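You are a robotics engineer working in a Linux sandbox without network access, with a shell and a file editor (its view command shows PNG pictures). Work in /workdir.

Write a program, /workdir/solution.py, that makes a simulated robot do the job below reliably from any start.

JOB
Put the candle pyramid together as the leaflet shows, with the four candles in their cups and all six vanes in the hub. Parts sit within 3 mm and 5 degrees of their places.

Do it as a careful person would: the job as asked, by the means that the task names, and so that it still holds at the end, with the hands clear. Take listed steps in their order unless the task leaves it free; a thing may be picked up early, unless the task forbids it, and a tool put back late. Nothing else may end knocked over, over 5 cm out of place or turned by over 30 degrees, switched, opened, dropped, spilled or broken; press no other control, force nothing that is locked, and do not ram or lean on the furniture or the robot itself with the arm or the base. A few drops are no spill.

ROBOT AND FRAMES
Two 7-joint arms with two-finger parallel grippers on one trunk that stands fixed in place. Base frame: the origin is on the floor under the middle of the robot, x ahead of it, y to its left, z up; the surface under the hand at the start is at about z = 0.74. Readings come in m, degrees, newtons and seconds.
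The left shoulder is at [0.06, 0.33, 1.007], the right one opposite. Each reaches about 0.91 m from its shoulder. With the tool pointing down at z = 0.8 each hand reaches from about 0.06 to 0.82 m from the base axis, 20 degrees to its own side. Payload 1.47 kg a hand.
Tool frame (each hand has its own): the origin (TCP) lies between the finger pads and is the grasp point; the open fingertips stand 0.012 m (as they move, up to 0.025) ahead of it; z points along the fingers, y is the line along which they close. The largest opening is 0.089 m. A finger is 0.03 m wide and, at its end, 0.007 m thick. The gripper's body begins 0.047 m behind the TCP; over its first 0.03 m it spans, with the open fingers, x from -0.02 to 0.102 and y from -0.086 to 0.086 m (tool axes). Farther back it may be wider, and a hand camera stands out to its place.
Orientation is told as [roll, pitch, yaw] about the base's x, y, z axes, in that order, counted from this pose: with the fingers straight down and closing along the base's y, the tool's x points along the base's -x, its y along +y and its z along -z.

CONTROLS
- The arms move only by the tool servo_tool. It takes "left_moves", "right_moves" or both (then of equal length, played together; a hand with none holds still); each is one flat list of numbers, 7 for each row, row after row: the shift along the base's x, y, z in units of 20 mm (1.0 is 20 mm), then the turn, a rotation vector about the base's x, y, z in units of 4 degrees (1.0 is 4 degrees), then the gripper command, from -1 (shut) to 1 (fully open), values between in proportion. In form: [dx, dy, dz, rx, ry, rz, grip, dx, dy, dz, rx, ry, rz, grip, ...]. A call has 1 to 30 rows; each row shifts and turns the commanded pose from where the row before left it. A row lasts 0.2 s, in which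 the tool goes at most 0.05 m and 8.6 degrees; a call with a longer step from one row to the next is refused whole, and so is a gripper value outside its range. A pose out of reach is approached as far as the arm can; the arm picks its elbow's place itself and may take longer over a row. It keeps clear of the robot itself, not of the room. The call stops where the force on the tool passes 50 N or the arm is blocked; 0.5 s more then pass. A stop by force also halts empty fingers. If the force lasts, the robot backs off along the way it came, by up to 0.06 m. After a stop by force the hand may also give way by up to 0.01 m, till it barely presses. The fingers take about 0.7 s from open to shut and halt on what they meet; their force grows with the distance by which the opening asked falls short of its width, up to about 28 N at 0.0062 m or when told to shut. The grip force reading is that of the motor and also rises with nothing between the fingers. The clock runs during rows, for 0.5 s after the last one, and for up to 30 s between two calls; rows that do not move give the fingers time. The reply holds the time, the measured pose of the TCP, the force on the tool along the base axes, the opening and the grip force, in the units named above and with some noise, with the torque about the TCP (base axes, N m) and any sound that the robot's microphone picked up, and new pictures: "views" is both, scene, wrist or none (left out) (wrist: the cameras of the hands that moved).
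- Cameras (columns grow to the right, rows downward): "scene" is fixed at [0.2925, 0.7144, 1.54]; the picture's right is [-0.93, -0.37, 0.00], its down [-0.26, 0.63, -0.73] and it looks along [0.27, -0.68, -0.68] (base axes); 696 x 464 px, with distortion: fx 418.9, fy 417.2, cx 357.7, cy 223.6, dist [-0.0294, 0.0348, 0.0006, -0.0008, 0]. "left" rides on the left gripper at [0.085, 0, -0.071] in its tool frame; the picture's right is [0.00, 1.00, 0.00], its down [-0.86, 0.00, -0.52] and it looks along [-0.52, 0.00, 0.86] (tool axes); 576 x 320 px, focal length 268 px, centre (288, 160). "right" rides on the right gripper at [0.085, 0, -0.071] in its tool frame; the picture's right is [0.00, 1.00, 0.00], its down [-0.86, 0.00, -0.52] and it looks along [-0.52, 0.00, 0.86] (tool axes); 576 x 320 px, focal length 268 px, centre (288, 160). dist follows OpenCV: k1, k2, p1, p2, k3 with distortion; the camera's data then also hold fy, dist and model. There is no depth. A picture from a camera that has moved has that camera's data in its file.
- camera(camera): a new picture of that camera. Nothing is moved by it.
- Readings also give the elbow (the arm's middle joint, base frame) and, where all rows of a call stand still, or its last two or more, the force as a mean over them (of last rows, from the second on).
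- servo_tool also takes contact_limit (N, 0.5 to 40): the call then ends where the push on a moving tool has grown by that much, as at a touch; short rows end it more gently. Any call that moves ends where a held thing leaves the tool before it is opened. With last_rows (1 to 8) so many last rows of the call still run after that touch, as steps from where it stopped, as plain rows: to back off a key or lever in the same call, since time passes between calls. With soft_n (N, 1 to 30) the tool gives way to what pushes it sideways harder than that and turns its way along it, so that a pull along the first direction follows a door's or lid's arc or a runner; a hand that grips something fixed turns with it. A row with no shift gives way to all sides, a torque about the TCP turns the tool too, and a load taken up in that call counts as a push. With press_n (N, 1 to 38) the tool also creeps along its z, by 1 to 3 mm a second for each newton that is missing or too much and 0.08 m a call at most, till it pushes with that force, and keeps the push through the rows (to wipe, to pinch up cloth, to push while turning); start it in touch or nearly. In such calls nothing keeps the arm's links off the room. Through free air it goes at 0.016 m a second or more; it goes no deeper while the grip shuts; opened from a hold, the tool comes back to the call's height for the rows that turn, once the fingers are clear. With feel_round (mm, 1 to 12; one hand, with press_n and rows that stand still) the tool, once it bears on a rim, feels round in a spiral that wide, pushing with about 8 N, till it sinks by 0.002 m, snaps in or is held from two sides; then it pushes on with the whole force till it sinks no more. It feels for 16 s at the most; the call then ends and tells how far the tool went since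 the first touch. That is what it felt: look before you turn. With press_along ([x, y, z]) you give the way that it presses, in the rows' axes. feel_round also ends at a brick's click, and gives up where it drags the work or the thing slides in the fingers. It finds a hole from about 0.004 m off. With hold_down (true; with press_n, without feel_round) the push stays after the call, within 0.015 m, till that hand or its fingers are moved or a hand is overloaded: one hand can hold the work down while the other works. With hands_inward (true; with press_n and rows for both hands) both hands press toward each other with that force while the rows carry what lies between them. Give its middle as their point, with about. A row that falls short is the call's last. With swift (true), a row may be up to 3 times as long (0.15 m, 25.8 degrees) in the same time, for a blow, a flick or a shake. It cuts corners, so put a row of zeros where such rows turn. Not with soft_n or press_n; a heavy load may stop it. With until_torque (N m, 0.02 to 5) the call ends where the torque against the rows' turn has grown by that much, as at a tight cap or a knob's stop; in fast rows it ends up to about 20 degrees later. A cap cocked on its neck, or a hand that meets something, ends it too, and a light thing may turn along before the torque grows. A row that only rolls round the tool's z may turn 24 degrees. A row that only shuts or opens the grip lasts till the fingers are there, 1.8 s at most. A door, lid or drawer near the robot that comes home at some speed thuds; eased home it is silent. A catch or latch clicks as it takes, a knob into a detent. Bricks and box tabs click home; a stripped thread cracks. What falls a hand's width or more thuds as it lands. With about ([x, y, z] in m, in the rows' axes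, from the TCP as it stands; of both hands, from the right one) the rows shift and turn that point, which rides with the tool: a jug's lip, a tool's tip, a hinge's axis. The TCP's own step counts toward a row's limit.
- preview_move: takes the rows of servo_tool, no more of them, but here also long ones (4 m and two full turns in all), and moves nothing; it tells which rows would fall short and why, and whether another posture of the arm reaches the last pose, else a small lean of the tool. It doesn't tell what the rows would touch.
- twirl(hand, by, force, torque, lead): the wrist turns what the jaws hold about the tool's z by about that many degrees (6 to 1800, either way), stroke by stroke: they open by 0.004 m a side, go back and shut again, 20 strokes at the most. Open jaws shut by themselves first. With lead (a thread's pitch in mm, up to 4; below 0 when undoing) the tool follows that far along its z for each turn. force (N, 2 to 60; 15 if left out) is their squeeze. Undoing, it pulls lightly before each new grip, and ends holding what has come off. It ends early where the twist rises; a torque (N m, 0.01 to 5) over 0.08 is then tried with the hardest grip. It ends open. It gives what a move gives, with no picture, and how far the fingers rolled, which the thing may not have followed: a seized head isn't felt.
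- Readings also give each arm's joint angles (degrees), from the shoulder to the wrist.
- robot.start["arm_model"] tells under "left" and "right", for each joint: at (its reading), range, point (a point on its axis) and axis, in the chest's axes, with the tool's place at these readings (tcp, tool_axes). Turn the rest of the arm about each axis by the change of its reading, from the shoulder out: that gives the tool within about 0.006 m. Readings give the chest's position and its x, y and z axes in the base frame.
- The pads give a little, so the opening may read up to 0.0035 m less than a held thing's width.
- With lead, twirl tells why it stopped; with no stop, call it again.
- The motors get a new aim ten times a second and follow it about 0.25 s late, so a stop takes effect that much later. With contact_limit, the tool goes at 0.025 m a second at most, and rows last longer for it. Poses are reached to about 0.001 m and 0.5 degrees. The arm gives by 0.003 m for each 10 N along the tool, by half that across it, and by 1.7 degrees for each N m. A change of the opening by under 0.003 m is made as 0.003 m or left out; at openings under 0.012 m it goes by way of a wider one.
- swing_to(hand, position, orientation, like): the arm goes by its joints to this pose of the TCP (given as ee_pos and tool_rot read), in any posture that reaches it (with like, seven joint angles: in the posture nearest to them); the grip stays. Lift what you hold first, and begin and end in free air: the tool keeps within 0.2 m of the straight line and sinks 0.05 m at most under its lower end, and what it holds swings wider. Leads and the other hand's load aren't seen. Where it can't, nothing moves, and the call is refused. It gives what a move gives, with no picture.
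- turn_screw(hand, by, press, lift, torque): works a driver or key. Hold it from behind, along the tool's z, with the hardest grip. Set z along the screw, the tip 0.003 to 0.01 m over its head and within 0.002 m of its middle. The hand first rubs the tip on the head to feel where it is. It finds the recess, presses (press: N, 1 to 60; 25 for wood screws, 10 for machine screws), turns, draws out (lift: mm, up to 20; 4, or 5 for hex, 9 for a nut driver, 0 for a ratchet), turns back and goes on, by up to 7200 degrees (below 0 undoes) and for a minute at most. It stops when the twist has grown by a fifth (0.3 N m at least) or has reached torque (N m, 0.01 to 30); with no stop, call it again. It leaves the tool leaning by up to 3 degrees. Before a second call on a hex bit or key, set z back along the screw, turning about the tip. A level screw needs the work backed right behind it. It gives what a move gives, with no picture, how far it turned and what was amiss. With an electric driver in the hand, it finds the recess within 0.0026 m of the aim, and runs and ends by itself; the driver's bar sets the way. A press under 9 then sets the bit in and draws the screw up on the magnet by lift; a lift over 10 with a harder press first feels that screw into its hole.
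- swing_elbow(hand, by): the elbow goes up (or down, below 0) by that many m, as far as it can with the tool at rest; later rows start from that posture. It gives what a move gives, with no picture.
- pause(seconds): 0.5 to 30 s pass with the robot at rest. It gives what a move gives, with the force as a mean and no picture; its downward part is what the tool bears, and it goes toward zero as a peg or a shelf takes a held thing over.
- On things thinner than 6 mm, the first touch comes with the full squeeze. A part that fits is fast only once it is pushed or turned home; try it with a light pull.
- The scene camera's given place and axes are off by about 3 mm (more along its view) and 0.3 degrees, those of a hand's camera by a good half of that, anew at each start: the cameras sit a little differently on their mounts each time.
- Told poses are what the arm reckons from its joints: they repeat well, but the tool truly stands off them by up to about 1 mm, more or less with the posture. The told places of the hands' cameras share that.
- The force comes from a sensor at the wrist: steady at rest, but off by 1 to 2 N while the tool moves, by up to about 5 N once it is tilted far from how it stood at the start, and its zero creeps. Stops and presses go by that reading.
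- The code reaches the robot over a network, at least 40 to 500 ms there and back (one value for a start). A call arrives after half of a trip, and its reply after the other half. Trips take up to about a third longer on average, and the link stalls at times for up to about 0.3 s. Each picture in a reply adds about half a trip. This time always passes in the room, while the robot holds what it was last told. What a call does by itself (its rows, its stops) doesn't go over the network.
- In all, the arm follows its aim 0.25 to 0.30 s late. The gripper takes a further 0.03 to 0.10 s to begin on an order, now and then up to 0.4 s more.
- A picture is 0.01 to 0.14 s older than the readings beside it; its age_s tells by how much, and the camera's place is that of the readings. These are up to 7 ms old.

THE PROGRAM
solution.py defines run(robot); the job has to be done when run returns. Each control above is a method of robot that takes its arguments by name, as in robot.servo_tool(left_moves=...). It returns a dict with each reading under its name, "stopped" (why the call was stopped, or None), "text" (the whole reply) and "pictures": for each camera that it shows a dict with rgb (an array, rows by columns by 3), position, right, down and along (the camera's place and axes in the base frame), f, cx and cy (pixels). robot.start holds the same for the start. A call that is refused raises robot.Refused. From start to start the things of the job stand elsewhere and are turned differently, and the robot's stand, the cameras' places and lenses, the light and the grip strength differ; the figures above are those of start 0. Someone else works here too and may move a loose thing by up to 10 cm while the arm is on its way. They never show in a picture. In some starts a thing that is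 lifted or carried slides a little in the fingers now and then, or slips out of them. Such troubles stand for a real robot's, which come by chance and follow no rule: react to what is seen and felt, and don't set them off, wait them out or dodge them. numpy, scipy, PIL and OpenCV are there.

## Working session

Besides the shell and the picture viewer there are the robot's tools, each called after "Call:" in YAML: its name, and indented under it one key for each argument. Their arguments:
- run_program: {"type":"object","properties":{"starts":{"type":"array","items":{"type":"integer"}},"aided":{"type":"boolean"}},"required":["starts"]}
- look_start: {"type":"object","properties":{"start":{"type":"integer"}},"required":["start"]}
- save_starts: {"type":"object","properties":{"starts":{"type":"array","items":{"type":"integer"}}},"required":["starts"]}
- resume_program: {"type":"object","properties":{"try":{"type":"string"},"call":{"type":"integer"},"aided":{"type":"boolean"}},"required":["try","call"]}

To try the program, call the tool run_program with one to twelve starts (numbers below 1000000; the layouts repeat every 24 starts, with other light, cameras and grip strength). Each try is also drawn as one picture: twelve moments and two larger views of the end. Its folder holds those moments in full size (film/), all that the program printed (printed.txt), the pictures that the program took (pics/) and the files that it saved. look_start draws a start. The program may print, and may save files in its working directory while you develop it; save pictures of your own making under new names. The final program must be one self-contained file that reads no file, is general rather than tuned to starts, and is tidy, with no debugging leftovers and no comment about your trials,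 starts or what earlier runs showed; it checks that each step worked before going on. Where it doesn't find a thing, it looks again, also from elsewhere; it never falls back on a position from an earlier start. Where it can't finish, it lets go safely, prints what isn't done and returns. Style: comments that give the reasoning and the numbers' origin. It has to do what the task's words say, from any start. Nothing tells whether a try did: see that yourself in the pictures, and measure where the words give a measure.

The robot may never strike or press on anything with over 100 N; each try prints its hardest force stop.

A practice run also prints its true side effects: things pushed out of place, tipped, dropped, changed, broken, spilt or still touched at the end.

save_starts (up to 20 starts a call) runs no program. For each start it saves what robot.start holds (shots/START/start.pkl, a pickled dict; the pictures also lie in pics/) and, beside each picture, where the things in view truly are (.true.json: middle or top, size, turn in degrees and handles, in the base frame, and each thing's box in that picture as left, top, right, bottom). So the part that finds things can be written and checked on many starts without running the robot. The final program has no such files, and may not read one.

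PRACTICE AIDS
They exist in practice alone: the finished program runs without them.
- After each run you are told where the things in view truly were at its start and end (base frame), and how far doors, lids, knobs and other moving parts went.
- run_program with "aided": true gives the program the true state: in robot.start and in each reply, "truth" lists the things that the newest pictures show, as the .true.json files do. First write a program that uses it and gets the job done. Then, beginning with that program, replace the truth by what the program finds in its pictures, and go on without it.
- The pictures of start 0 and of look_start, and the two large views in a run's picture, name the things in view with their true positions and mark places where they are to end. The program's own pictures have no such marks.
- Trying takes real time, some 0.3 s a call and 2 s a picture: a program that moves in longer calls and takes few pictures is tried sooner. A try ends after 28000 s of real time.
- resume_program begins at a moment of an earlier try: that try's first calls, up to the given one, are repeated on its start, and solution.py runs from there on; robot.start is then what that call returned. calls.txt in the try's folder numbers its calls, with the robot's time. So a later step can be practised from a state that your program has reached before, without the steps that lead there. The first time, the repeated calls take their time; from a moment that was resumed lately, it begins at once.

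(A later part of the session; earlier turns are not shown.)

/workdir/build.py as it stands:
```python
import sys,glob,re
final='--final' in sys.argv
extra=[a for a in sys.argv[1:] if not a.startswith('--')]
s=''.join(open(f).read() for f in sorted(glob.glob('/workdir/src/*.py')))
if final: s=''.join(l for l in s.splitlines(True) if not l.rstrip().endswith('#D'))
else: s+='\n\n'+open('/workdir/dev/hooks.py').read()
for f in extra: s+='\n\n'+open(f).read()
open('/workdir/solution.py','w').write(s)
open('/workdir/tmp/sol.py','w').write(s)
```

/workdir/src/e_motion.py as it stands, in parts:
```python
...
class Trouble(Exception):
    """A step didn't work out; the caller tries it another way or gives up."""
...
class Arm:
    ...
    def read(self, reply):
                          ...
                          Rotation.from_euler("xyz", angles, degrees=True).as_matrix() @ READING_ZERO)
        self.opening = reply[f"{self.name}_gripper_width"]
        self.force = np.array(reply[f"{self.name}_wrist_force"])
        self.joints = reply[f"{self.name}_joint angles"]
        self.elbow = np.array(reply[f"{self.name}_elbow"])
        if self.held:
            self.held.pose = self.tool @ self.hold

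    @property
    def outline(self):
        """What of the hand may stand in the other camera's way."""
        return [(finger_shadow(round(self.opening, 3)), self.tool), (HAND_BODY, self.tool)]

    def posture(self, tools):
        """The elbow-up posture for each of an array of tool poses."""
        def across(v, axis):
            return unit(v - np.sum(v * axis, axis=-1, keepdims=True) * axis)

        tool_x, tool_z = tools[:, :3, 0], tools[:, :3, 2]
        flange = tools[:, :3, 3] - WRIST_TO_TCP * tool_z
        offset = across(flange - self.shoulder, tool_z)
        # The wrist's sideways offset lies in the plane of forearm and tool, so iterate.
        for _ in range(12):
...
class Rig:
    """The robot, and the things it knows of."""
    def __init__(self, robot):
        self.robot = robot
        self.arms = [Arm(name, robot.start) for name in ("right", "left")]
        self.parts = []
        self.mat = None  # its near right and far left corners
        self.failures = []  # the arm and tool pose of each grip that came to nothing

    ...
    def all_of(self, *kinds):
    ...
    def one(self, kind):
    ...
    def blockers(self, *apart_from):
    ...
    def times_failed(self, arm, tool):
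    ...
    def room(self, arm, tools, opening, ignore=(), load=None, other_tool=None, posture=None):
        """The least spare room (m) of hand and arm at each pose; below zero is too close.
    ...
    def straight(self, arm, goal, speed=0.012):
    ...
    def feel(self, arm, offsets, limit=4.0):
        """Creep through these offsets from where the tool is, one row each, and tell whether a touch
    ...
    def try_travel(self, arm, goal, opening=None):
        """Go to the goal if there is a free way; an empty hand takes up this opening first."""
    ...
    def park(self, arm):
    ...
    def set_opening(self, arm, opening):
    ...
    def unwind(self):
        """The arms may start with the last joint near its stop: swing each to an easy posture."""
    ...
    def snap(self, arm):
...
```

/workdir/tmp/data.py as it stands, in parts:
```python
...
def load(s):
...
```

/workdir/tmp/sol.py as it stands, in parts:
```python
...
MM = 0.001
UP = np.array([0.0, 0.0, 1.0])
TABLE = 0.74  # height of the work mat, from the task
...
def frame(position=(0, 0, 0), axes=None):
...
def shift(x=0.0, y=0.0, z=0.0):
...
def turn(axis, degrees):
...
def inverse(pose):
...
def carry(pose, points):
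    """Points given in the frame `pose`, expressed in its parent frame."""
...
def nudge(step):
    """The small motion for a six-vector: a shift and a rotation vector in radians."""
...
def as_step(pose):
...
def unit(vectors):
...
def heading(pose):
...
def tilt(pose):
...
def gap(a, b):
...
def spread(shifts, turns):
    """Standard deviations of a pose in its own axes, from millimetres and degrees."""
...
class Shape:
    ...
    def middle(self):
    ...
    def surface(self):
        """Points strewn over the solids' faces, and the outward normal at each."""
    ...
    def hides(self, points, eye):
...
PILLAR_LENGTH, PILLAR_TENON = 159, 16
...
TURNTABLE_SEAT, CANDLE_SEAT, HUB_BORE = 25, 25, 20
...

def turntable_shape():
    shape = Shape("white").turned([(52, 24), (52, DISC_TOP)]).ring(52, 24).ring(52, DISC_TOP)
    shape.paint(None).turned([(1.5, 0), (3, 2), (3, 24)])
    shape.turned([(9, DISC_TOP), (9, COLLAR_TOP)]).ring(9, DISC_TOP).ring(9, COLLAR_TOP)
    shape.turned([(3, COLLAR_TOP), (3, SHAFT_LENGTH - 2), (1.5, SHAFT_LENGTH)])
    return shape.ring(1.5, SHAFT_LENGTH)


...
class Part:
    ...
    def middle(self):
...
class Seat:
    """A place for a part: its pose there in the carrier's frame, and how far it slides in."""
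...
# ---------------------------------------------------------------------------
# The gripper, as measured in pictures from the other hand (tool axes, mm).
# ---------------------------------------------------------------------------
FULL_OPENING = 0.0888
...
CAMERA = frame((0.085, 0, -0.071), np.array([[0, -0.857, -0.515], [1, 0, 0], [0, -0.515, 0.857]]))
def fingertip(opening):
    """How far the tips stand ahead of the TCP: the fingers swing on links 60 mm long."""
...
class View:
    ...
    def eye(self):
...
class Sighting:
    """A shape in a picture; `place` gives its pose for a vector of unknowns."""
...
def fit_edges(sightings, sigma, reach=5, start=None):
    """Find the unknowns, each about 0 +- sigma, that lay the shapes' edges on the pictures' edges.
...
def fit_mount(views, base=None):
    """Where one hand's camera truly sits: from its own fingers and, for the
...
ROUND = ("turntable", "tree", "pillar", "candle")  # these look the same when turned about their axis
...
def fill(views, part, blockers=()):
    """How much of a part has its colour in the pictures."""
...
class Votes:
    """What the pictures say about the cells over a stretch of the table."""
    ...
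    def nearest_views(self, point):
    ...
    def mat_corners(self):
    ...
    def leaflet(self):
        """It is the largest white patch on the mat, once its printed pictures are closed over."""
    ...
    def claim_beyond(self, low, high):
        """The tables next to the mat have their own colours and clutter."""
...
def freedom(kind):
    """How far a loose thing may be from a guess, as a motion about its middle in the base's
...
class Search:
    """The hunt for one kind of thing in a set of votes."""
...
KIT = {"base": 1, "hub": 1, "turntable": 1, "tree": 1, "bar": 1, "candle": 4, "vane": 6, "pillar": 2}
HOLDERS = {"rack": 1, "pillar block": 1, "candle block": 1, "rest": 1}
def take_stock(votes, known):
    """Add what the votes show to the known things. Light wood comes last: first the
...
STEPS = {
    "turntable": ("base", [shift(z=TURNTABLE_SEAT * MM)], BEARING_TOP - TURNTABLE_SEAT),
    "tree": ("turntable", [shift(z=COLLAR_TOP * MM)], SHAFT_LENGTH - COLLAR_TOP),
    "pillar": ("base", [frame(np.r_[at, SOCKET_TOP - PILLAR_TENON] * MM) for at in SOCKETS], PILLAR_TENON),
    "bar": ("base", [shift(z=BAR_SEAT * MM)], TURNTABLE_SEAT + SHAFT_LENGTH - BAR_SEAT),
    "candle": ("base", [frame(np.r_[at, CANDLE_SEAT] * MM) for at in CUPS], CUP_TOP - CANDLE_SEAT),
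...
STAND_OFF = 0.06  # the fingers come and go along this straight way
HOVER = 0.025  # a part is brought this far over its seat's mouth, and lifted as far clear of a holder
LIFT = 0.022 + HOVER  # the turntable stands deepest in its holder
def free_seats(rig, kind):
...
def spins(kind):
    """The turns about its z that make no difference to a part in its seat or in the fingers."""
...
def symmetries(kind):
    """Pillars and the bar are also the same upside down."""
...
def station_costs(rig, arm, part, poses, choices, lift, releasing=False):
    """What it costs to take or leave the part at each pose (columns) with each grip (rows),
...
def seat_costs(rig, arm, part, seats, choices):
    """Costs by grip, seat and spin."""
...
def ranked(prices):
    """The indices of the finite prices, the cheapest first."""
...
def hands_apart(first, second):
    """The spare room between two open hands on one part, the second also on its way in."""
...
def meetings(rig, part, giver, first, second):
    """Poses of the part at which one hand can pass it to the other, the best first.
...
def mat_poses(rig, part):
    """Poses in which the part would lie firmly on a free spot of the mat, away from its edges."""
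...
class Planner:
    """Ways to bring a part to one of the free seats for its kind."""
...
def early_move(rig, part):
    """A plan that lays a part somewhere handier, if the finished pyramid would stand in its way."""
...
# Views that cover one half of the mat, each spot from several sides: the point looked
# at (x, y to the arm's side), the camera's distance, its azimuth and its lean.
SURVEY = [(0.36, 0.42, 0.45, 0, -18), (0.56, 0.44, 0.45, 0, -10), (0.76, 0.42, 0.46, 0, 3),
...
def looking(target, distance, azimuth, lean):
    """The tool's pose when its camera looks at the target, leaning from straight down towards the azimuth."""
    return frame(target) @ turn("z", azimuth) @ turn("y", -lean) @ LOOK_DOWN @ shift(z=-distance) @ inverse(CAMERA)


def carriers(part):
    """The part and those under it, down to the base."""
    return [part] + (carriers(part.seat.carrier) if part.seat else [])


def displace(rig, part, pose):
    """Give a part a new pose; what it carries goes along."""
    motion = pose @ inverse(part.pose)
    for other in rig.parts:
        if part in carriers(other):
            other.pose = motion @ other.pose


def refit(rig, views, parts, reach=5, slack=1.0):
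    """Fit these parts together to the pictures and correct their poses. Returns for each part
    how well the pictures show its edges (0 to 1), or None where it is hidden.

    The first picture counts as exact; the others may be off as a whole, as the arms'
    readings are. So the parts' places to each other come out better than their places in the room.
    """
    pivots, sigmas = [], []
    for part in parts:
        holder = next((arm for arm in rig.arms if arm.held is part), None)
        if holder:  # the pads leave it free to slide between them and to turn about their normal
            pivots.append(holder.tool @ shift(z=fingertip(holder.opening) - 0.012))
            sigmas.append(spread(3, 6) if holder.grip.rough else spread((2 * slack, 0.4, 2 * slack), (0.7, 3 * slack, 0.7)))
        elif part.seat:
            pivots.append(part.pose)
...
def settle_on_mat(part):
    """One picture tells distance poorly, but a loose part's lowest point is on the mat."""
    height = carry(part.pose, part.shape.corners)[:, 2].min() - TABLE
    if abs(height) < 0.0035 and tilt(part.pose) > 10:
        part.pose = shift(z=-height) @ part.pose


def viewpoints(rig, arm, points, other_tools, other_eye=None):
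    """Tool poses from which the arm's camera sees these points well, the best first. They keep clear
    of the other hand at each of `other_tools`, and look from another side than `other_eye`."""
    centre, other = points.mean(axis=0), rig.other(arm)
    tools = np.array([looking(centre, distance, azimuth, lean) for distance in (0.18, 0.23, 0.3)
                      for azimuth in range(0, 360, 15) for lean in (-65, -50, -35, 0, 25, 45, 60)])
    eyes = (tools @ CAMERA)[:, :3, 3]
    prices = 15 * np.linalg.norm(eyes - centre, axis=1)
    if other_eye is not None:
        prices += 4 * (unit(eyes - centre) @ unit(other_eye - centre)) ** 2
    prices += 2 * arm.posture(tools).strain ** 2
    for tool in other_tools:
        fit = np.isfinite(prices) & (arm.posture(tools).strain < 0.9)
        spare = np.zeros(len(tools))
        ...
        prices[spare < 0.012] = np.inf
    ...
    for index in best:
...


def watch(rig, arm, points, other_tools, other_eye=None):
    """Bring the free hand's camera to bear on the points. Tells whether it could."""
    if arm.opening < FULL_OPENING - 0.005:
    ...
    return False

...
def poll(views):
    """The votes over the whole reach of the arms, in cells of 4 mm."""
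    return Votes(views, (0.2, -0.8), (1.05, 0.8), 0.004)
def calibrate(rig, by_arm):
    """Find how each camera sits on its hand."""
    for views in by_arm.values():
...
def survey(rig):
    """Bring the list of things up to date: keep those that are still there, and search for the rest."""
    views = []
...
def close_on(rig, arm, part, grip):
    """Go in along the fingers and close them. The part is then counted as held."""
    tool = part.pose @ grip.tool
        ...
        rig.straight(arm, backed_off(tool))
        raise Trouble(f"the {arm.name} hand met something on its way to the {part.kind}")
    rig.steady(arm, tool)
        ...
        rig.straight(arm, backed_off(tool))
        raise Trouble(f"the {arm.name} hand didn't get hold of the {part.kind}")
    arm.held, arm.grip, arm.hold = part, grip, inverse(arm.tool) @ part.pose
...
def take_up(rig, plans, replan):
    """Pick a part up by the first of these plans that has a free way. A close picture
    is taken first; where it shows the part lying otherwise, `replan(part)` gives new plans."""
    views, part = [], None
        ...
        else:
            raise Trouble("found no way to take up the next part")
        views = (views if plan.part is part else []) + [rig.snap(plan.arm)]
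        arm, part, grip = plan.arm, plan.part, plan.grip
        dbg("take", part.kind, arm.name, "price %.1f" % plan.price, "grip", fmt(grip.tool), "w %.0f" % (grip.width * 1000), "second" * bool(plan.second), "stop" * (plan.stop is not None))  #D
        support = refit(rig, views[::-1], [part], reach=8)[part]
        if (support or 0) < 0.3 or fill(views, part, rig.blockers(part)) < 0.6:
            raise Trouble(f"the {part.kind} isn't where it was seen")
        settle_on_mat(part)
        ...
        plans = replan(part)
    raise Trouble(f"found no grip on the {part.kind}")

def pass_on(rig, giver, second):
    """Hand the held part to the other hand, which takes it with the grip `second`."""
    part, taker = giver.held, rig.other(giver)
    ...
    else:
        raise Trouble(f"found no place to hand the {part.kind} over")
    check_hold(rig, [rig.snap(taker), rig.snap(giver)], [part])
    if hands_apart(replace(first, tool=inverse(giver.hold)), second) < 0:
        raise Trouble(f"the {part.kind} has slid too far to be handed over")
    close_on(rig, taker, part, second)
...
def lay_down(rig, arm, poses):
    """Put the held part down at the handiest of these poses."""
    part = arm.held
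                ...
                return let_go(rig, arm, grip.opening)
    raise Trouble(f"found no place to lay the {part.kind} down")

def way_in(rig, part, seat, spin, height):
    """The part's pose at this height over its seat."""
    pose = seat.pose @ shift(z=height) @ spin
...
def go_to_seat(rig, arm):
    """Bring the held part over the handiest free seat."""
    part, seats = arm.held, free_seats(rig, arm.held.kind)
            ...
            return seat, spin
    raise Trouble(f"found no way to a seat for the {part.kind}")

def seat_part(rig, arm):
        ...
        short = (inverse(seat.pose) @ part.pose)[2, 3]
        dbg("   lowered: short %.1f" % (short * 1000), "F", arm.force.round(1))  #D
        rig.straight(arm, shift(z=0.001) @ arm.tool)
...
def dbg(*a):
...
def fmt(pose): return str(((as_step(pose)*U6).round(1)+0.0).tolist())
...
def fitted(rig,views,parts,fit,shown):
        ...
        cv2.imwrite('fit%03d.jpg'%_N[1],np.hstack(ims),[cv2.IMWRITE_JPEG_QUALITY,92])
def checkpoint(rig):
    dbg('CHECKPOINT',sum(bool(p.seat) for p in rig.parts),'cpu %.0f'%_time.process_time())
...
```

```bash
cd /workdir && cat > src/g_look.py <<'E'


# ---------------------------------------------------------------------------
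# Looking: the survey of the mat, and close measurements of single parts.
# ---------------------------------------------------------------------------

LOOK_DOWN = frame(axes=np.array([[0, -1, 0], [-1, 0, 0], [0, 0, -1.0]]))
# Views that cover one half of the mat, each spot from several sides: the point looked
# at (x, y to the arm's side), the camera's distance, its azimuth and its lean.
SURVEY = [(0.36, 0.42, 0.45, 0, -18), (0.56, 0.44, 0.45, 0, -10), (0.76, 0.42, 0.46, 0, 3),
          (0.75, 0.14, 0.46, -15, 3), (0.55, 0.08, 0.45, -20, -12), (0.37, 0.12, 0.45, -15, -20)]
SECOND_LOOK = [(0.34, 0.3, 0.42, 30, -25), (0.6, 0.55, 0.44, 35, 5), (0.88, 0.5, 0.52, 15, 22),
               (0.9, 0.22, 0.54, -10, 24), (0.7, -0.02, 0.48, -35, 14), (0.4, -0.05, 0.44, -50, 8)]
# How loosely a seated part sits in its carrier, in its own axes. Holes are about 0.3 mm too wide.
PLAY = {"turntable": spread((0.3, 0.3, 0.7), (1, 1, 0)), "tree": spread((0.5, 0.5, 2), (1, 1, 0)),
        "pillar": spread((0.3, 0.3, 1), (0.4, 0.4, 0)), "bar": spread((0.7, 0.7, 1), (0.4, 0.2, 0.3)),
        "candle": spread((1, 1, 2), (2, 2, 0)), "hub": spread((0.6, 0.6, 2), (1, 1, 5)),
        "vane": spread((0.4, 0.4, 2), (2, 2, 1.5))}
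# The share of a part's edges that a picture shows is 0.6 to 0.9 where it is, and under 0.3 where it isn't.
CLEARLY_SHOWN = 0.4


def looking(target, distance, azimuth, lean):
    """The tool's pose when its camera looks at the target, leaning from straight down towards the azimuth."""
    return frame(target) @ turn("z", azimuth) @ turn("y", -lean) @ LOOK_DOWN @ shift(z=-distance) @ inverse(CAMERA)


def carriers(part):
    """The part and those under it, down to the base."""
    return [part] + (carriers(part.seat.carrier) if part.seat else [])


def displace(rig, part, pose):
    """Give a part a new pose; what it carries goes along."""
    motion = pose @ inverse(part.pose)
    for other in rig.parts:
        if part in carriers(other):
            other.pose = motion @ other.pose


def pinch(arm):
    """The spot where the pads hold a part. It can slide between them and turn about their normal."""
    return arm.tool @ shift(z=fingertip(arm.opening) - 0.012)


def refit(rig, views, parts, reach=5):
    """Fit these parts together to the pictures and correct their poses. Returns for each part
    how well the pictures show its edges (0 to 1), or None where it is hidden.

    The first picture counts as exact; the others may be off as a whole, as the arms'
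    readings are. So the parts' places to each other come out better than their places in the room.
    """
    pivots, origins, sigmas = [], [], []  # each unknown motion takes a frame from its origin to near its pivot
    for part in parts:
        holder = next((arm for arm in rig.arms if arm.held is part), None)
        if holder:
            pivots.append(pinch(holder))
            sigmas.append(spread(3, 6) if holder.grip.rough else spread((2, 0.4, 2), (0.7, 3, 0.7)))
        elif part.seat:
            if part.kind in (*ROUND, "hub"):
                part.seat.local = part.seat.local @ turn("z", heading(inverse(part.seat.pose) @ part.pose))
            pivots.append(part.seat.pose)
            sigmas.append(PLAY[part.kind])
        else:
            pivots.append(frame(part.middle))
            sigmas.append(np.maximum(freedom(part.kind) * 0.6, spread(0.7, 0.1)))
        origins.append(part.pose if part.seat else pivots[-1])
    for _ in views[1:]:
        pivots.append(frame(parts[0].middle))
        origins.append(pivots[-1])
        sigmas.append(spread(0.8, 0.1))
    undo = [inverse(origin) for origin in origins]

    def motion(indices, unknowns):
        total = np.eye(4)
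        for k in indices:
            total = pivots[k] @ nudge(unknowns[6 * k:6 * k + 6]) @ undo[k] @ total
        return total

    def chain(part):
        return [parts.index(link) for link in carriers(part) if link in parts]

    sightings = [Sighting(view, part.shape, lambda u, links=chain(part) + [len(parts) + v - 1] * (v > 0), pose=part.pose:
                          motion(links, u) @ pose, rig.blockers(part))
                 for v, view in enumerate(views) for part in parts]
    start = np.concatenate([as_step(inverse(pivot) @ origin) for pivot, origin in zip(pivots, origins)])
    fit = fit_edges(sightings, np.concatenate(sigmas), reach, start)
    for part, pose in [(part, motion(chain(part), fit.unknowns) @ part.pose) for part in rig.parts]:
        part.pose = pose
    for arm in rig.arms:
        if arm.held:
            arm.hold = inverse(arm.tool) @ arm.held.pose
    shown = [fit.shown[fit.owners % len(parts) == k] for k in range(len(parts))]
    fitted(rig, views, parts, fit, shown)  #D
    return {part: edges.mean() if len(edges) > 20 else None for part, edges in zip(parts, shown)}


def best_guess(rig, views, parts, guesses, pivot, sigma):
    """Of these motions of the frame `pivot`, the one that lays the most of the parts' edges on
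    the pictures, after a fit. The first guess, the likeliest, has a head start."""
    def fit_from(guess):
        return fit_edges([Sighting(view, part.shape, lambda u, part=part: pivot @ guess @ nudge(u) @ inverse(pivot) @ part.pose,
                                   rig.blockers(*parts)) for view in views for part in parts], sigma, reach=7)

    fits = [fit_from(guess) for guess in guesses]
    index = int(np.argmax([fit.support + 0.04 * (fit is fits[0]) for fit in fits]))
    dbg("      guess", parts[0].kind, fmt(guesses[index] @ nudge(fits[index].unknowns)), [round(float(fit.support), 2) for fit in fits][:12])  #D
    return pivot @ guesses[index] @ nudge(fits[index].unknowns) @ inverse(pivot)


def find_rotor(rig, views):
    """The hub turns at a touch. The colour of its vanes tells roughly where to, else its slots do."""
    hub, vanes = rig.one("hub"), [vane for vane in rig.all_of("vane") if vane.seat]
    held = [(arm.held.shape, arm.held.pose) for arm in rig.arms if arm.held]

    def colour(angle):
        motion = hub.pose @ turn("z", angle) @ inverse(hub.pose)
        return sum(fill(views, Part("vane", motion @ vane.pose), held) for vane in vanes)

    angles = sorted(range(4, 360, 4), key=colour)[-4:] if vanes else range(6, 60, 6)
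    motion = best_guess(rig, views, [hub] + vanes, [turn("z", angle) for angle in (0, *angles)], hub.pose,
                        spread(1.5, (0.5, 0.5, 4)))
    displace(rig, hub, hub.pose @ turn("z", heading(inverse(hub.pose) @ motion @ hub.pose)))


def find_in_hand(rig, arm, views):
    """Search for a held part that has slid down or swung round between the pads."""
    down = inverse(arm.tool)[:3, :3] @ -UP * (1, 0, 1)
    guesses = [frame(down * slide) @ turn("y", swing * sign) for slide in (0, 0.007, 0.014)
               for swing in range(0, 36, 5) for sign in (1, -1)[:1 + (swing > 0)]]
    motion = best_guess(rig, views, [arm.held], guesses, pinch(arm), spread((3, 0.5, 3), (1, 4, 1)))
    arm.held.pose = motion @ arm.held.pose
    arm.hold = inverse(arm.tool) @ arm.held.pose


def borne_out(rig, views, part, support):
    """Whether a part's edges and colour are where they should be. What is hidden is taken on trust."""
    return support is None or (support > CLEARLY_SHOWN and fill(views, part, rig.blockers(part)) > 0.45)


def settle_on_mat(part):
    """One picture tells distance poorly, but a loose part's lowest point is on the mat."""
    height = carry(part.pose, part.shape.corners)[:, 2].min() - TABLE
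    if abs(height) < 0.0035 and tilt(part.pose) > 10:
        part.pose = shift(z=-height) @ part.pose


def viewpoints(rig, arm, points, other_tools, other_eye=None, distances=(0.18, 0.23, 0.3)):
    """Tool poses from which the arm's camera sees these points well, the best first. They keep clear
    of the other hand at each of `other_tools`, and look from another side than `other_eye`."""
    centre, other = points.mean(axis=0), rig.other(arm)
    tools = np.array([looking(centre, distance, azimuth, lean) for distance in distances
                      for azimuth in range(0, 360, 15) for lean in (-75, -65, -50, -35, 0, 20)])
    eyes = (tools @ CAMERA)[:, :3, 3]
    prices = 15 * np.linalg.norm(eyes - centre, axis=1)
    if other_eye is not None:
        prices += 4 * (unit(eyes - centre) @ unit(other_eye - centre)) ** 2
    strain = arm.posture(tools).strain
    prices += 2 * strain ** 2
    for tool in other_tools:
        fit = np.isfinite(prices) & (strain < 0.9)
        spare = np.zeros(len(tools))
        spare[fit] = rig.room(arm, tools[fit], FULL_OPENING, other_tool=(tool, other.opening))
        prices[spare < 0.012] = np.inf
    best = [index for (index,) in ranked(prices)[:60]]
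    for index in best:
        hidden = np.zeros(len(points), bool)
        for shape, pose in rig.blockers() + other.outline:
            hidden |= shape.hides(carry(inverse(pose), points), carry(inverse(pose), eyes[index]))
        prices[index] += 8 * hidden.mean()
    return tools[sorted(best, key=lambda index: prices[index])]


def watch(rig, arm, points, *others):
    """Bring the free hand's camera to bear on the points. Tells whether it could."""
    return any(rig.try_travel(arm, tool, FULL_OPENING) for tool in viewpoints(rig, arm, points, *others)[:5])


def look_over(rig, spots):
    """Pictures of the mat from each free hand, taken from higher up where the pyramid is in the way."""
    views = {arm: [] for arm in rig.arms if not arm.held}
    for arm in rig.arms:
        rig.park(arm)
    for arm in views:
        rig.set_opening(arm, FULL_OPENING)
        for x, y, distance, azimuth, lean in spots:
            for more in (0, 0.04, 0.08):
                tool = looking((x, y * arm.side, TABLE), distance + more, azimuth * arm.side, lean)
                if rig.room(arm, tool[None], FULL_OPENING)[0] > 0.02 and rig.try_travel(arm, tool):
                    views[arm].append(rig.snap(arm))
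                    break
        rig.park(arm)
    return views


def poll(views):
    """The votes over the whole reach of the arms, in cells of 4 mm."""
    return Votes(views, (0.2, -0.8), (1.05, 0.8), 0.004)


def calibrate(rig, by_arm):
    """Find how each camera sits on its hand."""
    for views in by_arm.values():
        fit_mount(views)
    base, quality = Search(poll(sum(by_arm.values(), [])), "base").best([])
    for arm, views in by_arm.items():
        arm.mount, fit = fit_mount(views, base if quality > 1 else None)
        dbg("mount", arm.name, fmt(arm.mount), "%.2f" % fit.support)  #D


def still_there(rig, votes, part):
    views = [view for view in votes.nearest_views(part.middle) if np.linalg.norm(view.eye - part.middle) < 0.6]
    if not views or any(arm.held is part for arm in rig.arms):
        return True
    if part.kind == "hub" and part.seat:
        find_rotor(rig, views)
    return borne_out(rig, views, part, refit(rig, views, [part], reach=4)[part])


def survey(rig):
    """Bring the list of things up to date: keep those that are still there, and search for the rest."""
    views = []
    for spots in (SURVEY, SECOND_LOOK):
        by_arm = look_over(rig, spots)
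        if rig.mat is None:
            calibrate(rig, by_arm)
        views += sum(by_arm.values(), [])
        votes = poll(views)
        rig.mat = rig.mat or votes.mat_corners()
        votes.claim_beyond(*rig.mat)
        for base in rig.all_of("base"):
            if not still_there(rig, votes, base):
                found, quality = Search(votes, "base").best([])
                if quality > 0.7:
                    displace(rig, base, max(found.pose @ spins("bar"), key=lambda pose: pose[:3, 0] @ base.pose[:3, 0]))
        known = rig.all_of("leaflet", "base") or list(filter(None, [votes.leaflet()]))
        for part in sorted(rig.all_of(*STEPS, *HOLDERS), key=lambda part: len(carriers(part))):
            if all(link in known for link in carriers(part)[1:]) and still_there(rig, votes, part):
                known.append(part)
            else: dbg("   GONE", part.kind, part.middle.round(3), bool(part.seat))  #D
        take_stock(votes, known)
        rig.parts = known
        for part in rig.all_of(*STEPS):
            settle_on_mat(part)
        if all(len(rig.all_of(kind)) >= count for kind, count in KIT.items()):
            break
E
cat > src/h_work.py <<'E'


# ---------------------------------------------------------------------------
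# Handling the parts.
# ---------------------------------------------------------------------------

def backed_off(tool, distance=STAND_OFF):
    return tool @ shift(z=-distance)


def steps_along(way, size):
    """Offsets that cover this way in even steps of at most this size."""
    count = int(np.linalg.norm(way) / size) + 1
    return np.outer(np.arange(1, count + 1) / count, way)


def close_on(rig, arm, part, grip):
    """Go in along the fingers and close them. The part is then counted as held."""
    tool = part.pose @ grip.tool
    rig.straight(arm, backed_off(tool, 0.035))
    if rig.feel(arm, steps_along((tool - arm.tool)[:3, 3], 0.003)) and gap(arm.tool, tool) > 0.003:
        rig.straight(arm, backed_off(tool))
        raise Trouble(f"the {arm.name} hand met something on its way to the {part.kind}")
    rig.set_opening(arm, 0)
    # The reading may be up to 3.5 mm under the true width.
    spare = 0.012 if grip.rough else 0.0015
    if not max(grip.width - 0.003 - spare, MM) < arm.opening < grip.width + spare:
        rig.set_opening(arm, grip.opening)
        rig.straight(arm, backed_off(tool))
        raise Trouble(f"the {arm.name} hand didn't get hold of the {part.kind}")
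    arm.held, arm.grip, arm.hold = part, grip, inverse(arm.tool) @ part.pose
    if not grip.rough:  # the pads have moved it into the middle between them
        arm.hold = shift(y=-(arm.hold @ grip.tool)[1, 3]) @ arm.hold


def let_go(rig, arm, opening):
    arm.held = None
    rig.set_opening(arm, opening)
    rig.straight(arm, backed_off(arm.tool), 0.008)


def check_hold(rig, arm, views, others=()):
    """Measure how the held part lies in the fingers, together with these other parts."""
    part = arm.held
    support = refit(rig, views, [part, *others], reach=10)
    if (support[part] or 0) < 0.55:
        find_in_hand(rig, arm, views)
        support = refit(rig, views, [part, *others])
    if (support[part] or 0) < CLEARLY_SHOWN:
        raise Trouble(f"the {part.kind} isn't in the fingers as it should be")
    return support


def take_up(rig, plans, replan):
    """Pick a part up by the first of these plans that has a free way. A close picture
    is taken first; where it shows the part lying otherwise, `replan(part)` gives new plans."""
    views, part = [], None
    for _ in range(3):
        for plan in plans:
            rig.park(rig.other(plan.arm))
            if rig.try_travel(plan.arm, backed_off(plan.part.pose @ plan.grip.tool), plan.grip.opening):
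                break
        else:
            raise Trouble("found no way to take up the next part")
        views = [rig.snap(plan.arm)] + (views if plan.part is part else [])
        arm, part, grip = plan.arm, plan.part, plan.grip
        dbg("take", part.kind, arm.name, "price %.1f" % plan.price, "grip", fmt(grip.tool), "w %.0f" % (grip.width * 1000), "second" * bool(plan.second), "stop" * (plan.stop is not None))  #D
        rig.failures.append((arm, part.pose @ grip.tool))  # until it has proved good
        if not borne_out(rig, views, part, refit(rig, views, [part], reach=8)[part]):
            raise Trouble(f"the {part.kind} isn't where it was seen")
        settle_on_mat(part)
        if np.isfinite(station_costs(rig, arm, part, part.pose[None], [grip], LIFT)[0, 0]):
            close_on(rig, arm, part, grip)
            rig.straight(arm, shift(z=LIFT) @ arm.tool, 0.008)
            return plan
        plans = replan(part)
    raise Trouble(f"found no grip on the {part.kind}")


def pass_on(rig, giver, second):
    """Hand the held part to the other hand, which takes it with the grip `second`."""
    part, taker = giver.held, rig.other(giver)
    for pose in itertools.islice(meetings(rig, part, giver, giver.grip_now, second), 8):
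        rig.park(taker)
        if rig.try_travel(giver, pose @ giver.grip_now.tool) \
                and rig.try_travel(taker, backed_off(pose @ second.tool), second.opening):
            break
    else:
        raise Trouble(f"found no place to hand the {part.kind} over")
    check_hold(rig, giver, [rig.snap(taker), rig.snap(giver)])
    if hands_apart(giver.grip_now, second) < 0:
        raise Trouble(f"the {part.kind} has slid too far to be handed over")
    close_on(rig, taker, part, second)
    let_go(rig, giver, giver.grip.opening)
    return taker


def lay_down(rig, arm, poses):
    """Put the held part down at the handiest of these poses."""
    part, grip = arm.held, arm.grip_now
    # With the fingertips right down at the mat, the part is let go from a little higher.
    for above in (0.002, 0.006, 0.015):
        prices = station_costs(rig, arm, part, shift(z=above) @ poses, [grip], LIFT)[0]
        for (index,) in ranked(prices)[:5]:
            if rig.try_travel(arm, shift(z=LIFT) @ poses[index] @ grip.tool):
                rig.feel(arm, steps_along(-UP * (LIFT - 0.008), 0.003)) or rig.feel(arm, steps_along(-UP * 0.009, MM))
                rig.straight(arm, shift(z=MM) @ arm.tool)
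                part.pose = poses[index]
                return let_go(rig, arm, grip.opening)
    raise Trouble(f"found no place to lay the {part.kind} down")


def way_in(rig, part, seat, height):
    """The part's pose at this height over its seat."""
    pose = seat.pose @ shift(z=height)
    if part.kind == "bar":
        # Until the bar is on, the shaft may lean. The bar goes over its top
        # where it is, and sets it upright before it comes to the tenons.
        shaft = rig.one("turntable").pose
        crossing = carry(shaft, (0, 0, pose[2, 3] - shaft[2, 3]))
        pose[:2, 3] += (crossing - pose[:3, 3])[:2] * np.clip((height - 0.025) / 0.03, 0, 1)
    return pose


def sits(part, seat):
    """The task's 3 mm and 5 degrees."""
    return gap(part.pose, seat.pose) < 0.003 and tilt(inverse(seat.pose) @ part.pose) < 5


def go_to_seat(rig, arm):
    """Bring the held part over the handiest free seat."""
    part, seats = arm.held, free_seats(rig, arm.held.kind)
    # Of a part that is the same upside down, the end away from the hand is called its foot.
    ends = arm.hold @ symmetries(part.kind)[::len(spins(part.kind))]
    arm.hold = max(ends, key=lambda hold: np.linalg.norm(hold[:3, 3]))
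    part.pose = arm.tool @ arm.hold
    prices = seat_costs(rig, arm, part, seats, [arm.grip_now])[0]
    options = [(prices[s, t], replace(seats[s], local=seats[s].local @ spins(part.kind)[t])) for s, t in ranked(prices)]
    options.sort(key=lambda option: option[0] + 3 * rig.times_failed(arm, option[1].pose @ inverse(arm.hold)))
    for _, seat in options[:6]:
        if rig.try_travel(arm, way_in(rig, part, seat, seat.depth + HOVER) @ inverse(arm.hold)):
            return seat
    raise Trouble(f"found no way to a seat for the {part.kind}")


class Seating:
    """Putting the held part into a seat, while the other hand watches from the side."""
    # Beside the seat's carriers, these seated parts show where it is, or must be there for it.
    LANDMARKS = {"bar": ("turntable", "pillar"), "vane": ("vane",)}

    def __init__(self, rig, arm):
        self.rig, self.arm, self.part, watcher = rig, arm, arm.held, rig.other(arm)
        rig.park(watcher)
        self.seat = seat = go_to_seat(rig, arm)
        self.marks = carriers(seat.carrier) + [part for part in rig.all_of(*self.LANDMARKS.get(self.part.kind, ())) if part.seat]
        edges = np.vstack([carry(part.pose, np.vstack([part.shape.points, part.shape.surface[0][:200]]))
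                           for part in [self.part] + self.marks])
        round_mouth = edges[np.argsort(np.linalg.norm(edges - carry(seat.pose, (0, 0, seat.depth + 0.01)), axis=1))[:240:2]]
        stations = [arm.tool, self.tool_at(seat.depth / 2), self.tool_at(0), backed_off(self.tool_at(0))]
        self.eyes = [arm] + [watcher] * watch(rig, watcher, round_mouth, stations, (arm.tool @ CAMERA)[:3, 3])

    def tool_at(self, height):
        return way_in(self.rig, self.part, self.seat, height) @ inverse(self.arm.hold)

    def measure(self, search=False):
        views = [self.rig.snap(eye) for eye in self.eyes]
        if search and self.part.kind == "vane":
            find_rotor(self.rig, views)
        support = check_hold(self.rig, self.arm, views, self.marks)
        for mark in self.marks:
            if not borne_out(self.rig, views, mark, support[mark]):
                raise Trouble(f"the {mark.kind} isn't where it was")

    def line_up(self):
        """Come to 5 mm over the mouth, and look again until that changes little."""
        for _ in range(3):
            self.rig.straight(self.arm, self.tool_at(self.seat.depth + 0.005), 0.006)
            self.measure()
            error = as_step(inverse(self.part.pose) @ way_in(self.rig, self.part, self.seat, self.seat.depth + 0.005))
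            if np.linalg.norm(error[:2]) < 0.002 and np.linalg.norm(error[3:]) < np.radians(1):
                break

    def lower(self):
        """Feel the way down, in rows of 1 mm where a touch is likely: at the mouth, at the bar's
        tenons and at the bottom. The arm lands less exactly when it also turns, so it doesn't."""
        likely = [self.seat.depth - MM, 0.0] + [(PILLAR_TENON - 2) * MM] * (self.part.kind == "bar")
        heights = [self.seat.depth + 0.004]
        while heights[-1] > -0.003 - EXTRA.get(self.part.kind, 0):
            heights.append(heights[-1] - (MM if min(abs(heights[-1] - height) for height in likely) < 0.0055 else 0.003))
        self.rig.feel(self.arm, [(way_in(self.rig, self.part, self.seat, height) - self.part.pose)[:3, 3] for height in heights])
        dbg("   lowered:", fmt(inverse(self.seat.pose) @ self.part.pose), "F", self.arm.force.round(1))  #D
        # A part that is let go under load may jump out again.
        self.rig.feel(self.arm, [UP * MM / 2, UP * MM])

    def put_in(self):
        """Tells whether the part is in; if not, it is over the seat again."""
        self.measure(search=True)
        if gap(self.arm.tool, self.tool_at(self.seat.depth + HOVER)) > 0.015:
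            return False  # the seat has moved, or the part has slid: plan the way anew
        self.rig.failures.append((self.arm, self.tool_at(0)))  # until it has proved good
        for _ in range(3):
            self.line_up()
            self.lower()
            self.measure()
            dbg("   measured", fmt(inverse(self.seat.pose) @ self.part.pose), "F", self.arm.force.round(1))  #D
            if sits(self.part, self.seat) or learn(self):
                self.rig.failures.pop()
                return True
            self.draw_out(0.005)
        self.draw_out(HOVER)
        return False

    def draw_out(self, over_mouth):
        rise = self.seat.depth + over_mouth - (inverse(self.seat.pose) @ self.part.pose)[2, 3]
        self.rig.straight(self.arm, frame(self.seat.pose[:3, 2] * rise) @ self.arm.tool, 0.006)

    def leave(self):
        """Let go, and see that the part stays."""
        self.part.seat = self.seat
        let_go(self.rig, self.arm, self.arm.grip.release)
        views = [self.rig.snap(eye) for eye in self.eyes]
        if self.part.kind in ("hub", "vane"):
            find_rotor(self.rig, views)
        support = refit(self.rig, views, [self.part] + self.marks, reach=8)[self.part]
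        dbg("   SEATED", self.part.kind, fmt(inverse(self.seat.pose) @ self.part.pose), support)  #D
        if not (borne_out(self.rig, views, self.part, support) and sits(self.part, self.seat)):
            self.part.seat = None
            raise Trouble(f"the {self.part.kind} hasn't stayed in its seat")


def seat_part(rig, arm):
    for _ in range(3):
        seating = Seating(rig, arm)
        if seating.put_in():
            return seating.leave()
    raise Trouble(f"the {arm.held.kind} wouldn't go into its seat")


def carry_out(rig, plans, replan):
    plan = take_up(rig, plans, replan)
    attempt = rig.failures[-1]
    if plan.stop is not None:
        check_hold(rig, plan.arm, [rig.snap(plan.arm)])
        lay_down(rig, plan.arm, plan.stop[None])
    else:
        seat_part(rig, pass_on(rig, plan.arm, plan.second) if plan.second else plan.arm)
    rig.failures = [failure for failure in rig.failures if failure is not attempt]


# ---------------------------------------------------------------------------
# The job.
# ---------------------------------------------------------------------------

def missing(rig):
    """How many parts of each kind aren't in the pyramid yet, in the leaflet's order."""
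    counts = {kind: KIT[kind] - sum(bool(part.seat) for part in rig.all_of(kind)) for kind in STEPS}
    return {kind: count for kind, count in counts.items() if count}


def put_away(rig, arm):
    lay_down(rig, arm, mat_poses(rig, arm.held))


def make_room(rig):
    """Fetch the vanes that the finished pyramid would put out of reach."""
    for vane in rig.all_of("vane"):
        plans = early_move(rig, vane)
        if plans:
            carry_out(rig, plans, lambda part: early_move(rig, part))


def next_part(rig, setbacks):
    """Take the leaflet's next step, or bring its part nearer to it."""
    kind = next(iter(missing(rig)))
    loose = [part for part in rig.all_of(kind) if not part.seat]
    holder = next((arm for arm in rig.arms if arm.held), None)
    if not rig.all_of("base") or not loose:
        raise Trouble(f"can't find the {kind if rig.all_of('base') else 'base'}")
    if holder and holder.held.kind == kind and holder.grip.release and setbacks % 2:
        seat_part(rig, holder)
    elif holder:
        put_away(rig, holder)
    elif kind == "turntable" and not rig.room_made:
        make_room(rig)
        rig.room_made = True
    else:
        planner = Planner(rig, loose[0], free_seats(rig, kind))
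        carry_out(rig, planner.plans(loose), lambda part: planner.plans([part]))


def inspect(rig):
    """Look the finished pyramid over from both sides; a part that has come loose is to be done again."""
    parts, views = rig.all_of("base", *STEPS), []
    for arm, kinds in itertools.product(rig.arms, (("hub", "vane"), ("candle", "tree"))):
        rig.park(rig.other(arm))
        points = np.vstack([carry(part.pose, part.shape.surface[0][:30]) for part in rig.all_of(*kinds)])
        if watch(rig, arm, points, [rig.other(arm).tool], None, (0.3, 0.36)):
            views.append(rig.snap(arm))
    for part in sorted(parts, key=lambda part: len(carriers(part)))[1:]:
        supports = []
        for view in views:  # one by one, as the rotor may have turned between them
            if part.kind == "hub":
                find_rotor(rig, [view])
            supports.append(refit(rig, [view], carriers(part))[part])


def assemble(rig, surveyed=False):
    """Work through the leaflet. After any trouble the mat is surveyed again, since things may have moved."""
    setbacks, best = 0, sum(KIT.values())
    while setbacks < 3:
        checkpoint(rig)  #D
        try:
            if not surveyed:
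                survey(rig)
                surveyed = True
            if not missing(rig):
                return
            next_part(rig, setbacks)
        except (Trouble, rig.robot.Refused) as trouble:
            print(f"Setback: {trouble}.")
            dbg("TROUBLE", trouble)  #D
            setbacks, surveyed = setbacks + 1, False
        if sum(missing(rig).values()) < best:
            setbacks, best = 0, sum(missing(rig).values())


def run(robot):
    rig = Rig(robot)
    rig.unwind()
    assemble(rig)
    for arm in rig.arms:
        rig.park(arm)
E
python3 - <<'E'
def sub(path, old, new, count=1):
    s=open(path).read()
    assert old in s, (path, old[:60])
    open(path,'w').write(s.replace(old,new,count))
P='/workdir/src/e_motion.py'
sub(P,'''    @property
    def outline(self):''','''    @property
    def grip_now(self):
        """The grip as it has turned out."""
        return replace(self.grip, tool=inverse(self.hold))

    @property
    def outline(self):''')
sub(P,'''        self.failures = []''','''        self.room_made = False
        self.failures = []''')
P='/workdir/dev/hooks.py'
s=open(P).read()
s=s[:s.index('def checkpoint')]+'''_T=[0.0,0]
def sent(rig,arm,poses,reply):
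    old=arm.tool; arm.read(reply); _T[0]=reply['time']
    dev=(arm.elbow-arm.posture(arm.tool[None]).elbow[0])*1000
    dbg("         rows",arm.name,len(poses),"err",fmt(inverse(poses[-1])@arm.tool),"F",arm.force.round(1),"w %.1f"%(arm.opening*1000),'ELB %s'%dev.round() if np.linalg.norm(dev)>70 else '',(reply["stopped"] or "")[:75],"t %.1f"%reply["time"])
def checkpoint(rig):
    _T[1]+=1
    dbg('CHECKPOINT',_T[1],'seated',sum(bool(p.seat) for p in rig.parts),'t %.1f'%_T[0],'cpu %.0f'%_time.process_time())
    if not any(a.held for a in rig.arms):
        _pk.dump(dict(parts=[(p.kind,p.pose,p.seat and (rig.parts.index(p.seat.carrier),p.seat.local,p.seat.depth)) for p in rig.parts],mat=rig.mat,mounts=[a.mount for a in rig.arms],grips=[a.grip_command for a in rig.arms],t=_T[0]),open('state%d.pkl'%_T[1],'wb'))
EXTRA={'hub':0.025}
def learn(s):
    off=inverse(s.seat.pose)@s.part.pose
    if s.part.kind=='hub' and off[2,3]<0.012 and np.linalg.norm(off[:2,3])<0.002:
        s.seat.local=s.seat.local@shift(z=off[2,3]); dbg('LEARNED bore',HUB_BORE-off[2,3]*1000); return True
'''
open(P,'w').write(s)
open('/workdir/build.py','w').write('''import sys,glob,re,pickle
final='--final' in sys.argv
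args=[a for a in sys.argv[1:] if not a.startswith('--')]
s=''.join(open(f).read() for f in sorted(glob.glob('/workdir/src/*.py')))
if final: s=''.join(l for l in s.splitlines(True) if not l.rstrip().endswith('#D'))
else: s+='\\n\\n'+open('/workdir/dev/hooks.py').read()
if '--resume' in sys.argv:   # build.py --resume runs/NNN_startS CHECKPOINT [dev files]
    run,n,*args=args
    raw=open(f'{run}/state{n}.pkl','rb').read();t=pickle.loads(raw)['t']
    calls=[l.split() for l in open(f'{run}/calls.txt') if l[0].isdigit()]
    print('call',[c for c in calls if abs(float(c[1])-t)<0.25][:4])
    s+=f\'\'\'
def restore(robot):
    S=_pk.loads({raw!r})
    robot.start.setdefault('arm_model',{pickle.load(open('/workdir/shots/'+str(int(run.split('start')[1].strip('/'))%24)+'/start.pkl','rb'))['arm_model']!r})
    rig=Rig(robot);rig.mat=S['mat'];rig.parts=[Part(k,p) for k,p,_ in S['parts']];rig.room_made=True
    for part,(_,_,seat) in zip(rig.parts,S['parts']):
        if seat: part.seat=Seat(rig.parts[seat[0]],*seat[1:])
    for a,m,g in zip(rig.arms,S['mounts'],S['grips']): a.mount,a.grip_command=m,g
    return rig
def run(robot):
    rig=restore(robot);assemble(rig,True)
    for arm in rig.arms: rig.park(arm)
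\'\'\'
for f in args: s+='\\n\\n'+open(f).read()
open('/workdir/solution.py','w').write(s)
open('/workdir/tmp/sol.py','w').write(s)
''')
E
python3 build.py && python3 -m pyflakes solution.py; cd tmp && timeout 500 python3 t_plan.py 11 20
```

```text
11 12s 
20 15s EARLY[0.72 0.16] [0.39 0.08]
python3.13: No module named pyflakes
```

Call:
run_program:
  starts: [11,23]
  aided: true

```text
start 11: the program ran to its end; ended at 291 s after 203 calls; force stops 0; side effects: pyramid tree is still touched; picture: runs/017_start11/film.png
truly, at the start (base frame, m): pyramid base middle [0.544, 0.008, 0.764], turned -90.0 degrees; turntable middle [0.698, -0.216, 0.854], turned -106.0 degrees; wooden fir tree middle [0.445, -0.163, 0.777], turned -43.0 degrees; pillar middle [0.776, -0.337, 0.825], turned -111.0 degrees; pillar middle [0.758, -0.384, 0.825], turned -111.0 degrees; bridge bar middle [0.441, 0.31, 0.747], turned 76.0 degrees; candle middle [0.539, -0.329, 0.781], turned -87.0 degrees; candle middle [0.585, -0.326, 0.781], turned -87.0 degrees; candle middle [0.542, -0.375, 0.781], turned -87.0 degrees; candle middle [0.588, -0.372, 0.781], turned -87.0 degrees; vane hub middle [0.584, 0.344, 0.765], turned 1.0 degrees; vane middle [0.688, 0.511, 0.753], turned -45.0 degrees; vane middle [0.723, 0.373, 0.763], turned 0.0 degrees; vane middle [0.723, 0.321, 0.763], turned 0.0 degrees; vane middle [0.723, 0.269, 0.763], turned 0.0 degrees; vane middle [0.723, 0.217, 0.763], turned 0.0 degrees
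truly, at the end (base frame, m): pyramid base middle [0.544, 0.008, 0.764], turned -90.0 degrees; turntable middle [0.544, 0.008, 0.873], turned -86.0 degrees; wooden fir tree middle [0.322, 0.541, 1.072], turned 145.0 degrees; pillar middle [0.776, -0.337, 0.825], turned -111.0 degrees; pillar middle [0.758, -0.384, 0.825], turned -111.0 degrees; bridge bar middle [0.441, 0.31, 0.747], turned 76.0 degrees; candle middle [0.539, -0.329, 0.781], turned -87.0 degrees; candle middle [0.585, -0.326, 0.781], turned -87.0 degrees; candle middle [0.542, -0.375, 0.781], turned -87.0 degrees; candle middle [0.588, -0.372, 0.781], turned -87.0 degrees; vane hub middle [0.584, 0.344, 0.765], turned 1.0 degrees; vane middle [0.688, 0.511, 0.753], turned -45.0 degrees; vane middle [0.723, 0.373, 0.763], turned 0.0 degrees; vane middle [0.723, 0.321, 0.763], turned 0.0 degrees; vane middle [0.723, 0.269, 0.763], turned 0.0 degrees; vane middle [0.723, 0.217, 0.763], turned 0.0 degrees
Setback: the tree isn't where it was seen.
Setback: the tree has slipped out of the left hand.
Setback: the turntable isn't where it was.

start 23: the program crashed; ended at 703 s after 414 calls; force stops 0; side effects: none; picture: runs/017_start23/film.png
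truly, at the start (base frame, m): pyramid base middle [0.458, -0.047, 0.764], turned -50.0 degrees; turntable middle [0.784, -0.104, 0.854], turned -79.0 degrees; wooden fir tree middle [0.798, -0.233, 0.777], turned -16.0 degrees; pillar middle [0.721, -0.353, 0.825], turned -96.0 degrees; pillar middle [0.716, -0.403, 0.825], turned -96.0 degrees; bridge bar middle [0.394, 0.249, 0.747], turned 61.0 degrees; candle middle [0.491, -0.272, 0.781], turned -58.0 degrees; candle middle [0.53, -0.247, 0.781], turned -58.0 degrees; candle middle [0.516, -0.311, 0.781], turned -58.0 degrees; candle middle [0.555, -0.286, 0.781], turned -58.0 degrees; vane hub middle [0.566, 0.204, 0.765], turned -92.0 degrees; vane middle [0.498, 0.475, 0.753], turned 154.0 degrees; vane middle [0.723, 0.373, 0.763], turned 0.0 degrees; vane middle [0.723, 0.321, 0.763], turned 0.0 degrees; vane middle [0.554, 0.368, 0.753], turned 143.0 degrees; vane middle [0.723, 0.217, 0.763], turned 0.0 degrees
truly, at the end (base frame, m): pyramid base middle [0.458, -0.047, 0.764], turned -50.0 degrees; turntable middle [0.458, -0.047, 0.872], turned -31.0 degrees; wooden fir tree middle [0.457, -0.047, 0.855], turned 109.0 degrees; pillar middle [0.408, 0.012, 0.844], turned 103.0 degrees; pillar middle [0.509, -0.107, 0.844], turned 41.0 degrees; bridge bar middle [0.459, -0.047, 0.914], turned -50.0 degrees; candle middle [0.541, -0.043, 0.799], turned -89.0 degrees; candle middle [0.475, 0.035, 0.799], turned 94.0 degrees; candle middle [0.442, -0.128, 0.799], turned -71.0 degrees; candle middle [0.376, -0.051, 0.799], turned 48.0 degrees; vane hub middle [0.566, 0.204, 0.765], turned -92.0 degrees; vane middle [0.498, 0.475, 0.753], turned 154.0 degrees; vane middle [0.723, 0.373, 0.763], turned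 0.0 degrees; vane middle [0.723, 0.321, 0.763], turned 0.0 degrees; vane middle [0.554, 0.368, 0.753], turned 143.0 degrees; vane middle [0.723, 0.217, 0.763], turned 0.0 degrees
Setback: the turntable isn't where it was seen.
Setback: the turntable isn't where it was seen.
Setback: no free way back for the right arm.
Setback: no free way back for the right arm.
Setback: no free way back for the right arm.
Traceback (most recent call last):
  File "solution.py", line 2161, in run
    rig.park(arm)
    ~~~~~~~~^^^^^
  File "solution.py", line 1215, in park
    raise Trouble(f"no free way back for the {arm.name} arm")
<run_path>.Trouble: no free way back for the right arm
```

```bash
cd /workdir; cat > tmp/lg.sh <<'E'
#!/bin/bash
# brief log
grep -h "TROUBLE\|^take\|SEATED\|CHECK\|GONE\|no route\|preview\|lowered\|measured\|LEARNED" "$@" | grep -v "rows " | cut -c1-170
E
chmod +x tmp/lg.sh; tmp/lg.sh runs/017_start11/log.txt; grep -n -B4 "TROUBLE" runs/017_start11/log.txt | cut -c1-170
```

```text
CHECKPOINT 1 seated 0 t 3.2 cpu 0
CHECKPOINT 2 seated 0 t 52.0 cpu 14
take turntable right price 0.1 grip [-1.7, 1.0, 205.9, 168.8, -45.2, 22.2] w 6  
   lowered: [0.7, 0.3, 0.2, 0.1, 0.1, -0.1] F [-0.6  0.1  2.8]
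   measured [0.4, 0.1, 0.0, 0.1, 0.2, -0.1] F [-0.5  0.3  2.9]
   SEATED turntable [0.3, 0.1, 0.0, -0.2, -0.1, 0.0] 0.8672936
CHECKPOINT 3 seated 1 t 100.0 cpu 15
take tree left price 1.7 grip [-5.7, 3.3, 64.3, 35.2, 131.2, -14.6] w 32  
TROUBLE the tree isn't where it was seen
CHECKPOINT 4 seated 1 t 117.4 cpu 17
   GONE tree [ 0.443 -0.162  0.779] False
take tree left price 1.7 grip [-6.4, 1.7, 64.3, 17.6, 134.1, -7.3] w 32  
TROUBLE the tree has slipped out of the left hand
CHECKPOINT 5 seated 1 t 185.9 cpu 21
take tree left price 1.7 grip [-5.7, -3.3, 64.3, -35.2, 131.2, 14.6] w 32  
TROUBLE the turntable isn't where it was
203-         rows left 1 err [-0.8, -0.4, 0.0, -0.1, 0.0, -0.1] F [ 0.3 -0.5  1.5] w 54.0   t 117.4
204-take tree left price 1.7 grip [-5.7, 3.3, 64.3, 35.2, 131.2, -14.6] w 32  
205-    fit 6 views [22] offs []
206-       tree      sup 0.11 n 252 fill 0.00 d [-1.2, 0.4, 1.3, 0.0, 0.0, 0.0] 
207:TROUBLE the tree isn't where it was seen
--
285-         rows left 6 err [0.3, 0.0, 0.0, -0.1, 0.0, -0.1] F [ 0.3 -0.1  2.6] w 54.0   t 179.4
286-         rows left 12 err [-0.4, 0.2, 0.7, 0.0, 0.0, 0.0] F [ 0.6 -0.1  2.8] w 54.0   t 182.4
287-         rows left 3 err [0.2, 0.6, -0.5, 0.1, -0.1, 0.1] F [ 0.6 -0.3  2.9] w 32.0   t 184.0
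288-         rows left 9 err [0.7, -0.2, 1.4, 0.0, 0.1, 0.0] F [0.2 0.1 2.8] w 0.0  stopped in row 8 (left hand): the held thing left the tool; the commanded p t 185.9
289:TROUBLE the tree has slipped out of the left hand
--
371-    fit 49 views [49, 50] offs [[0.8, 0.1, -0.6]]
372-       tree      sup 0.80 n 408 fill 0.77 d [0.2, -0.2, -0.6, -0.3, 0.3, 0.3] T [0.2, 0.3, 1.6] tilt 0.5/0.0
373-       turntable sup 0.78 n 164 fill 0.00 d [0.0, 0.0, 0.4, -0.4, -0.3, 0.0] T [0.1, 0.1, 0.6] tilt 0.2/0.0
374-       base      sup 0.00 n   0 fill 0.00 d [0.5, 0.3, 0.4, 0.0, 0.0, 0.0] T [0.6, 0.2, 0.2] tilt 0.3/0.0
375:TROUBLE the turntable isn't where it was
```

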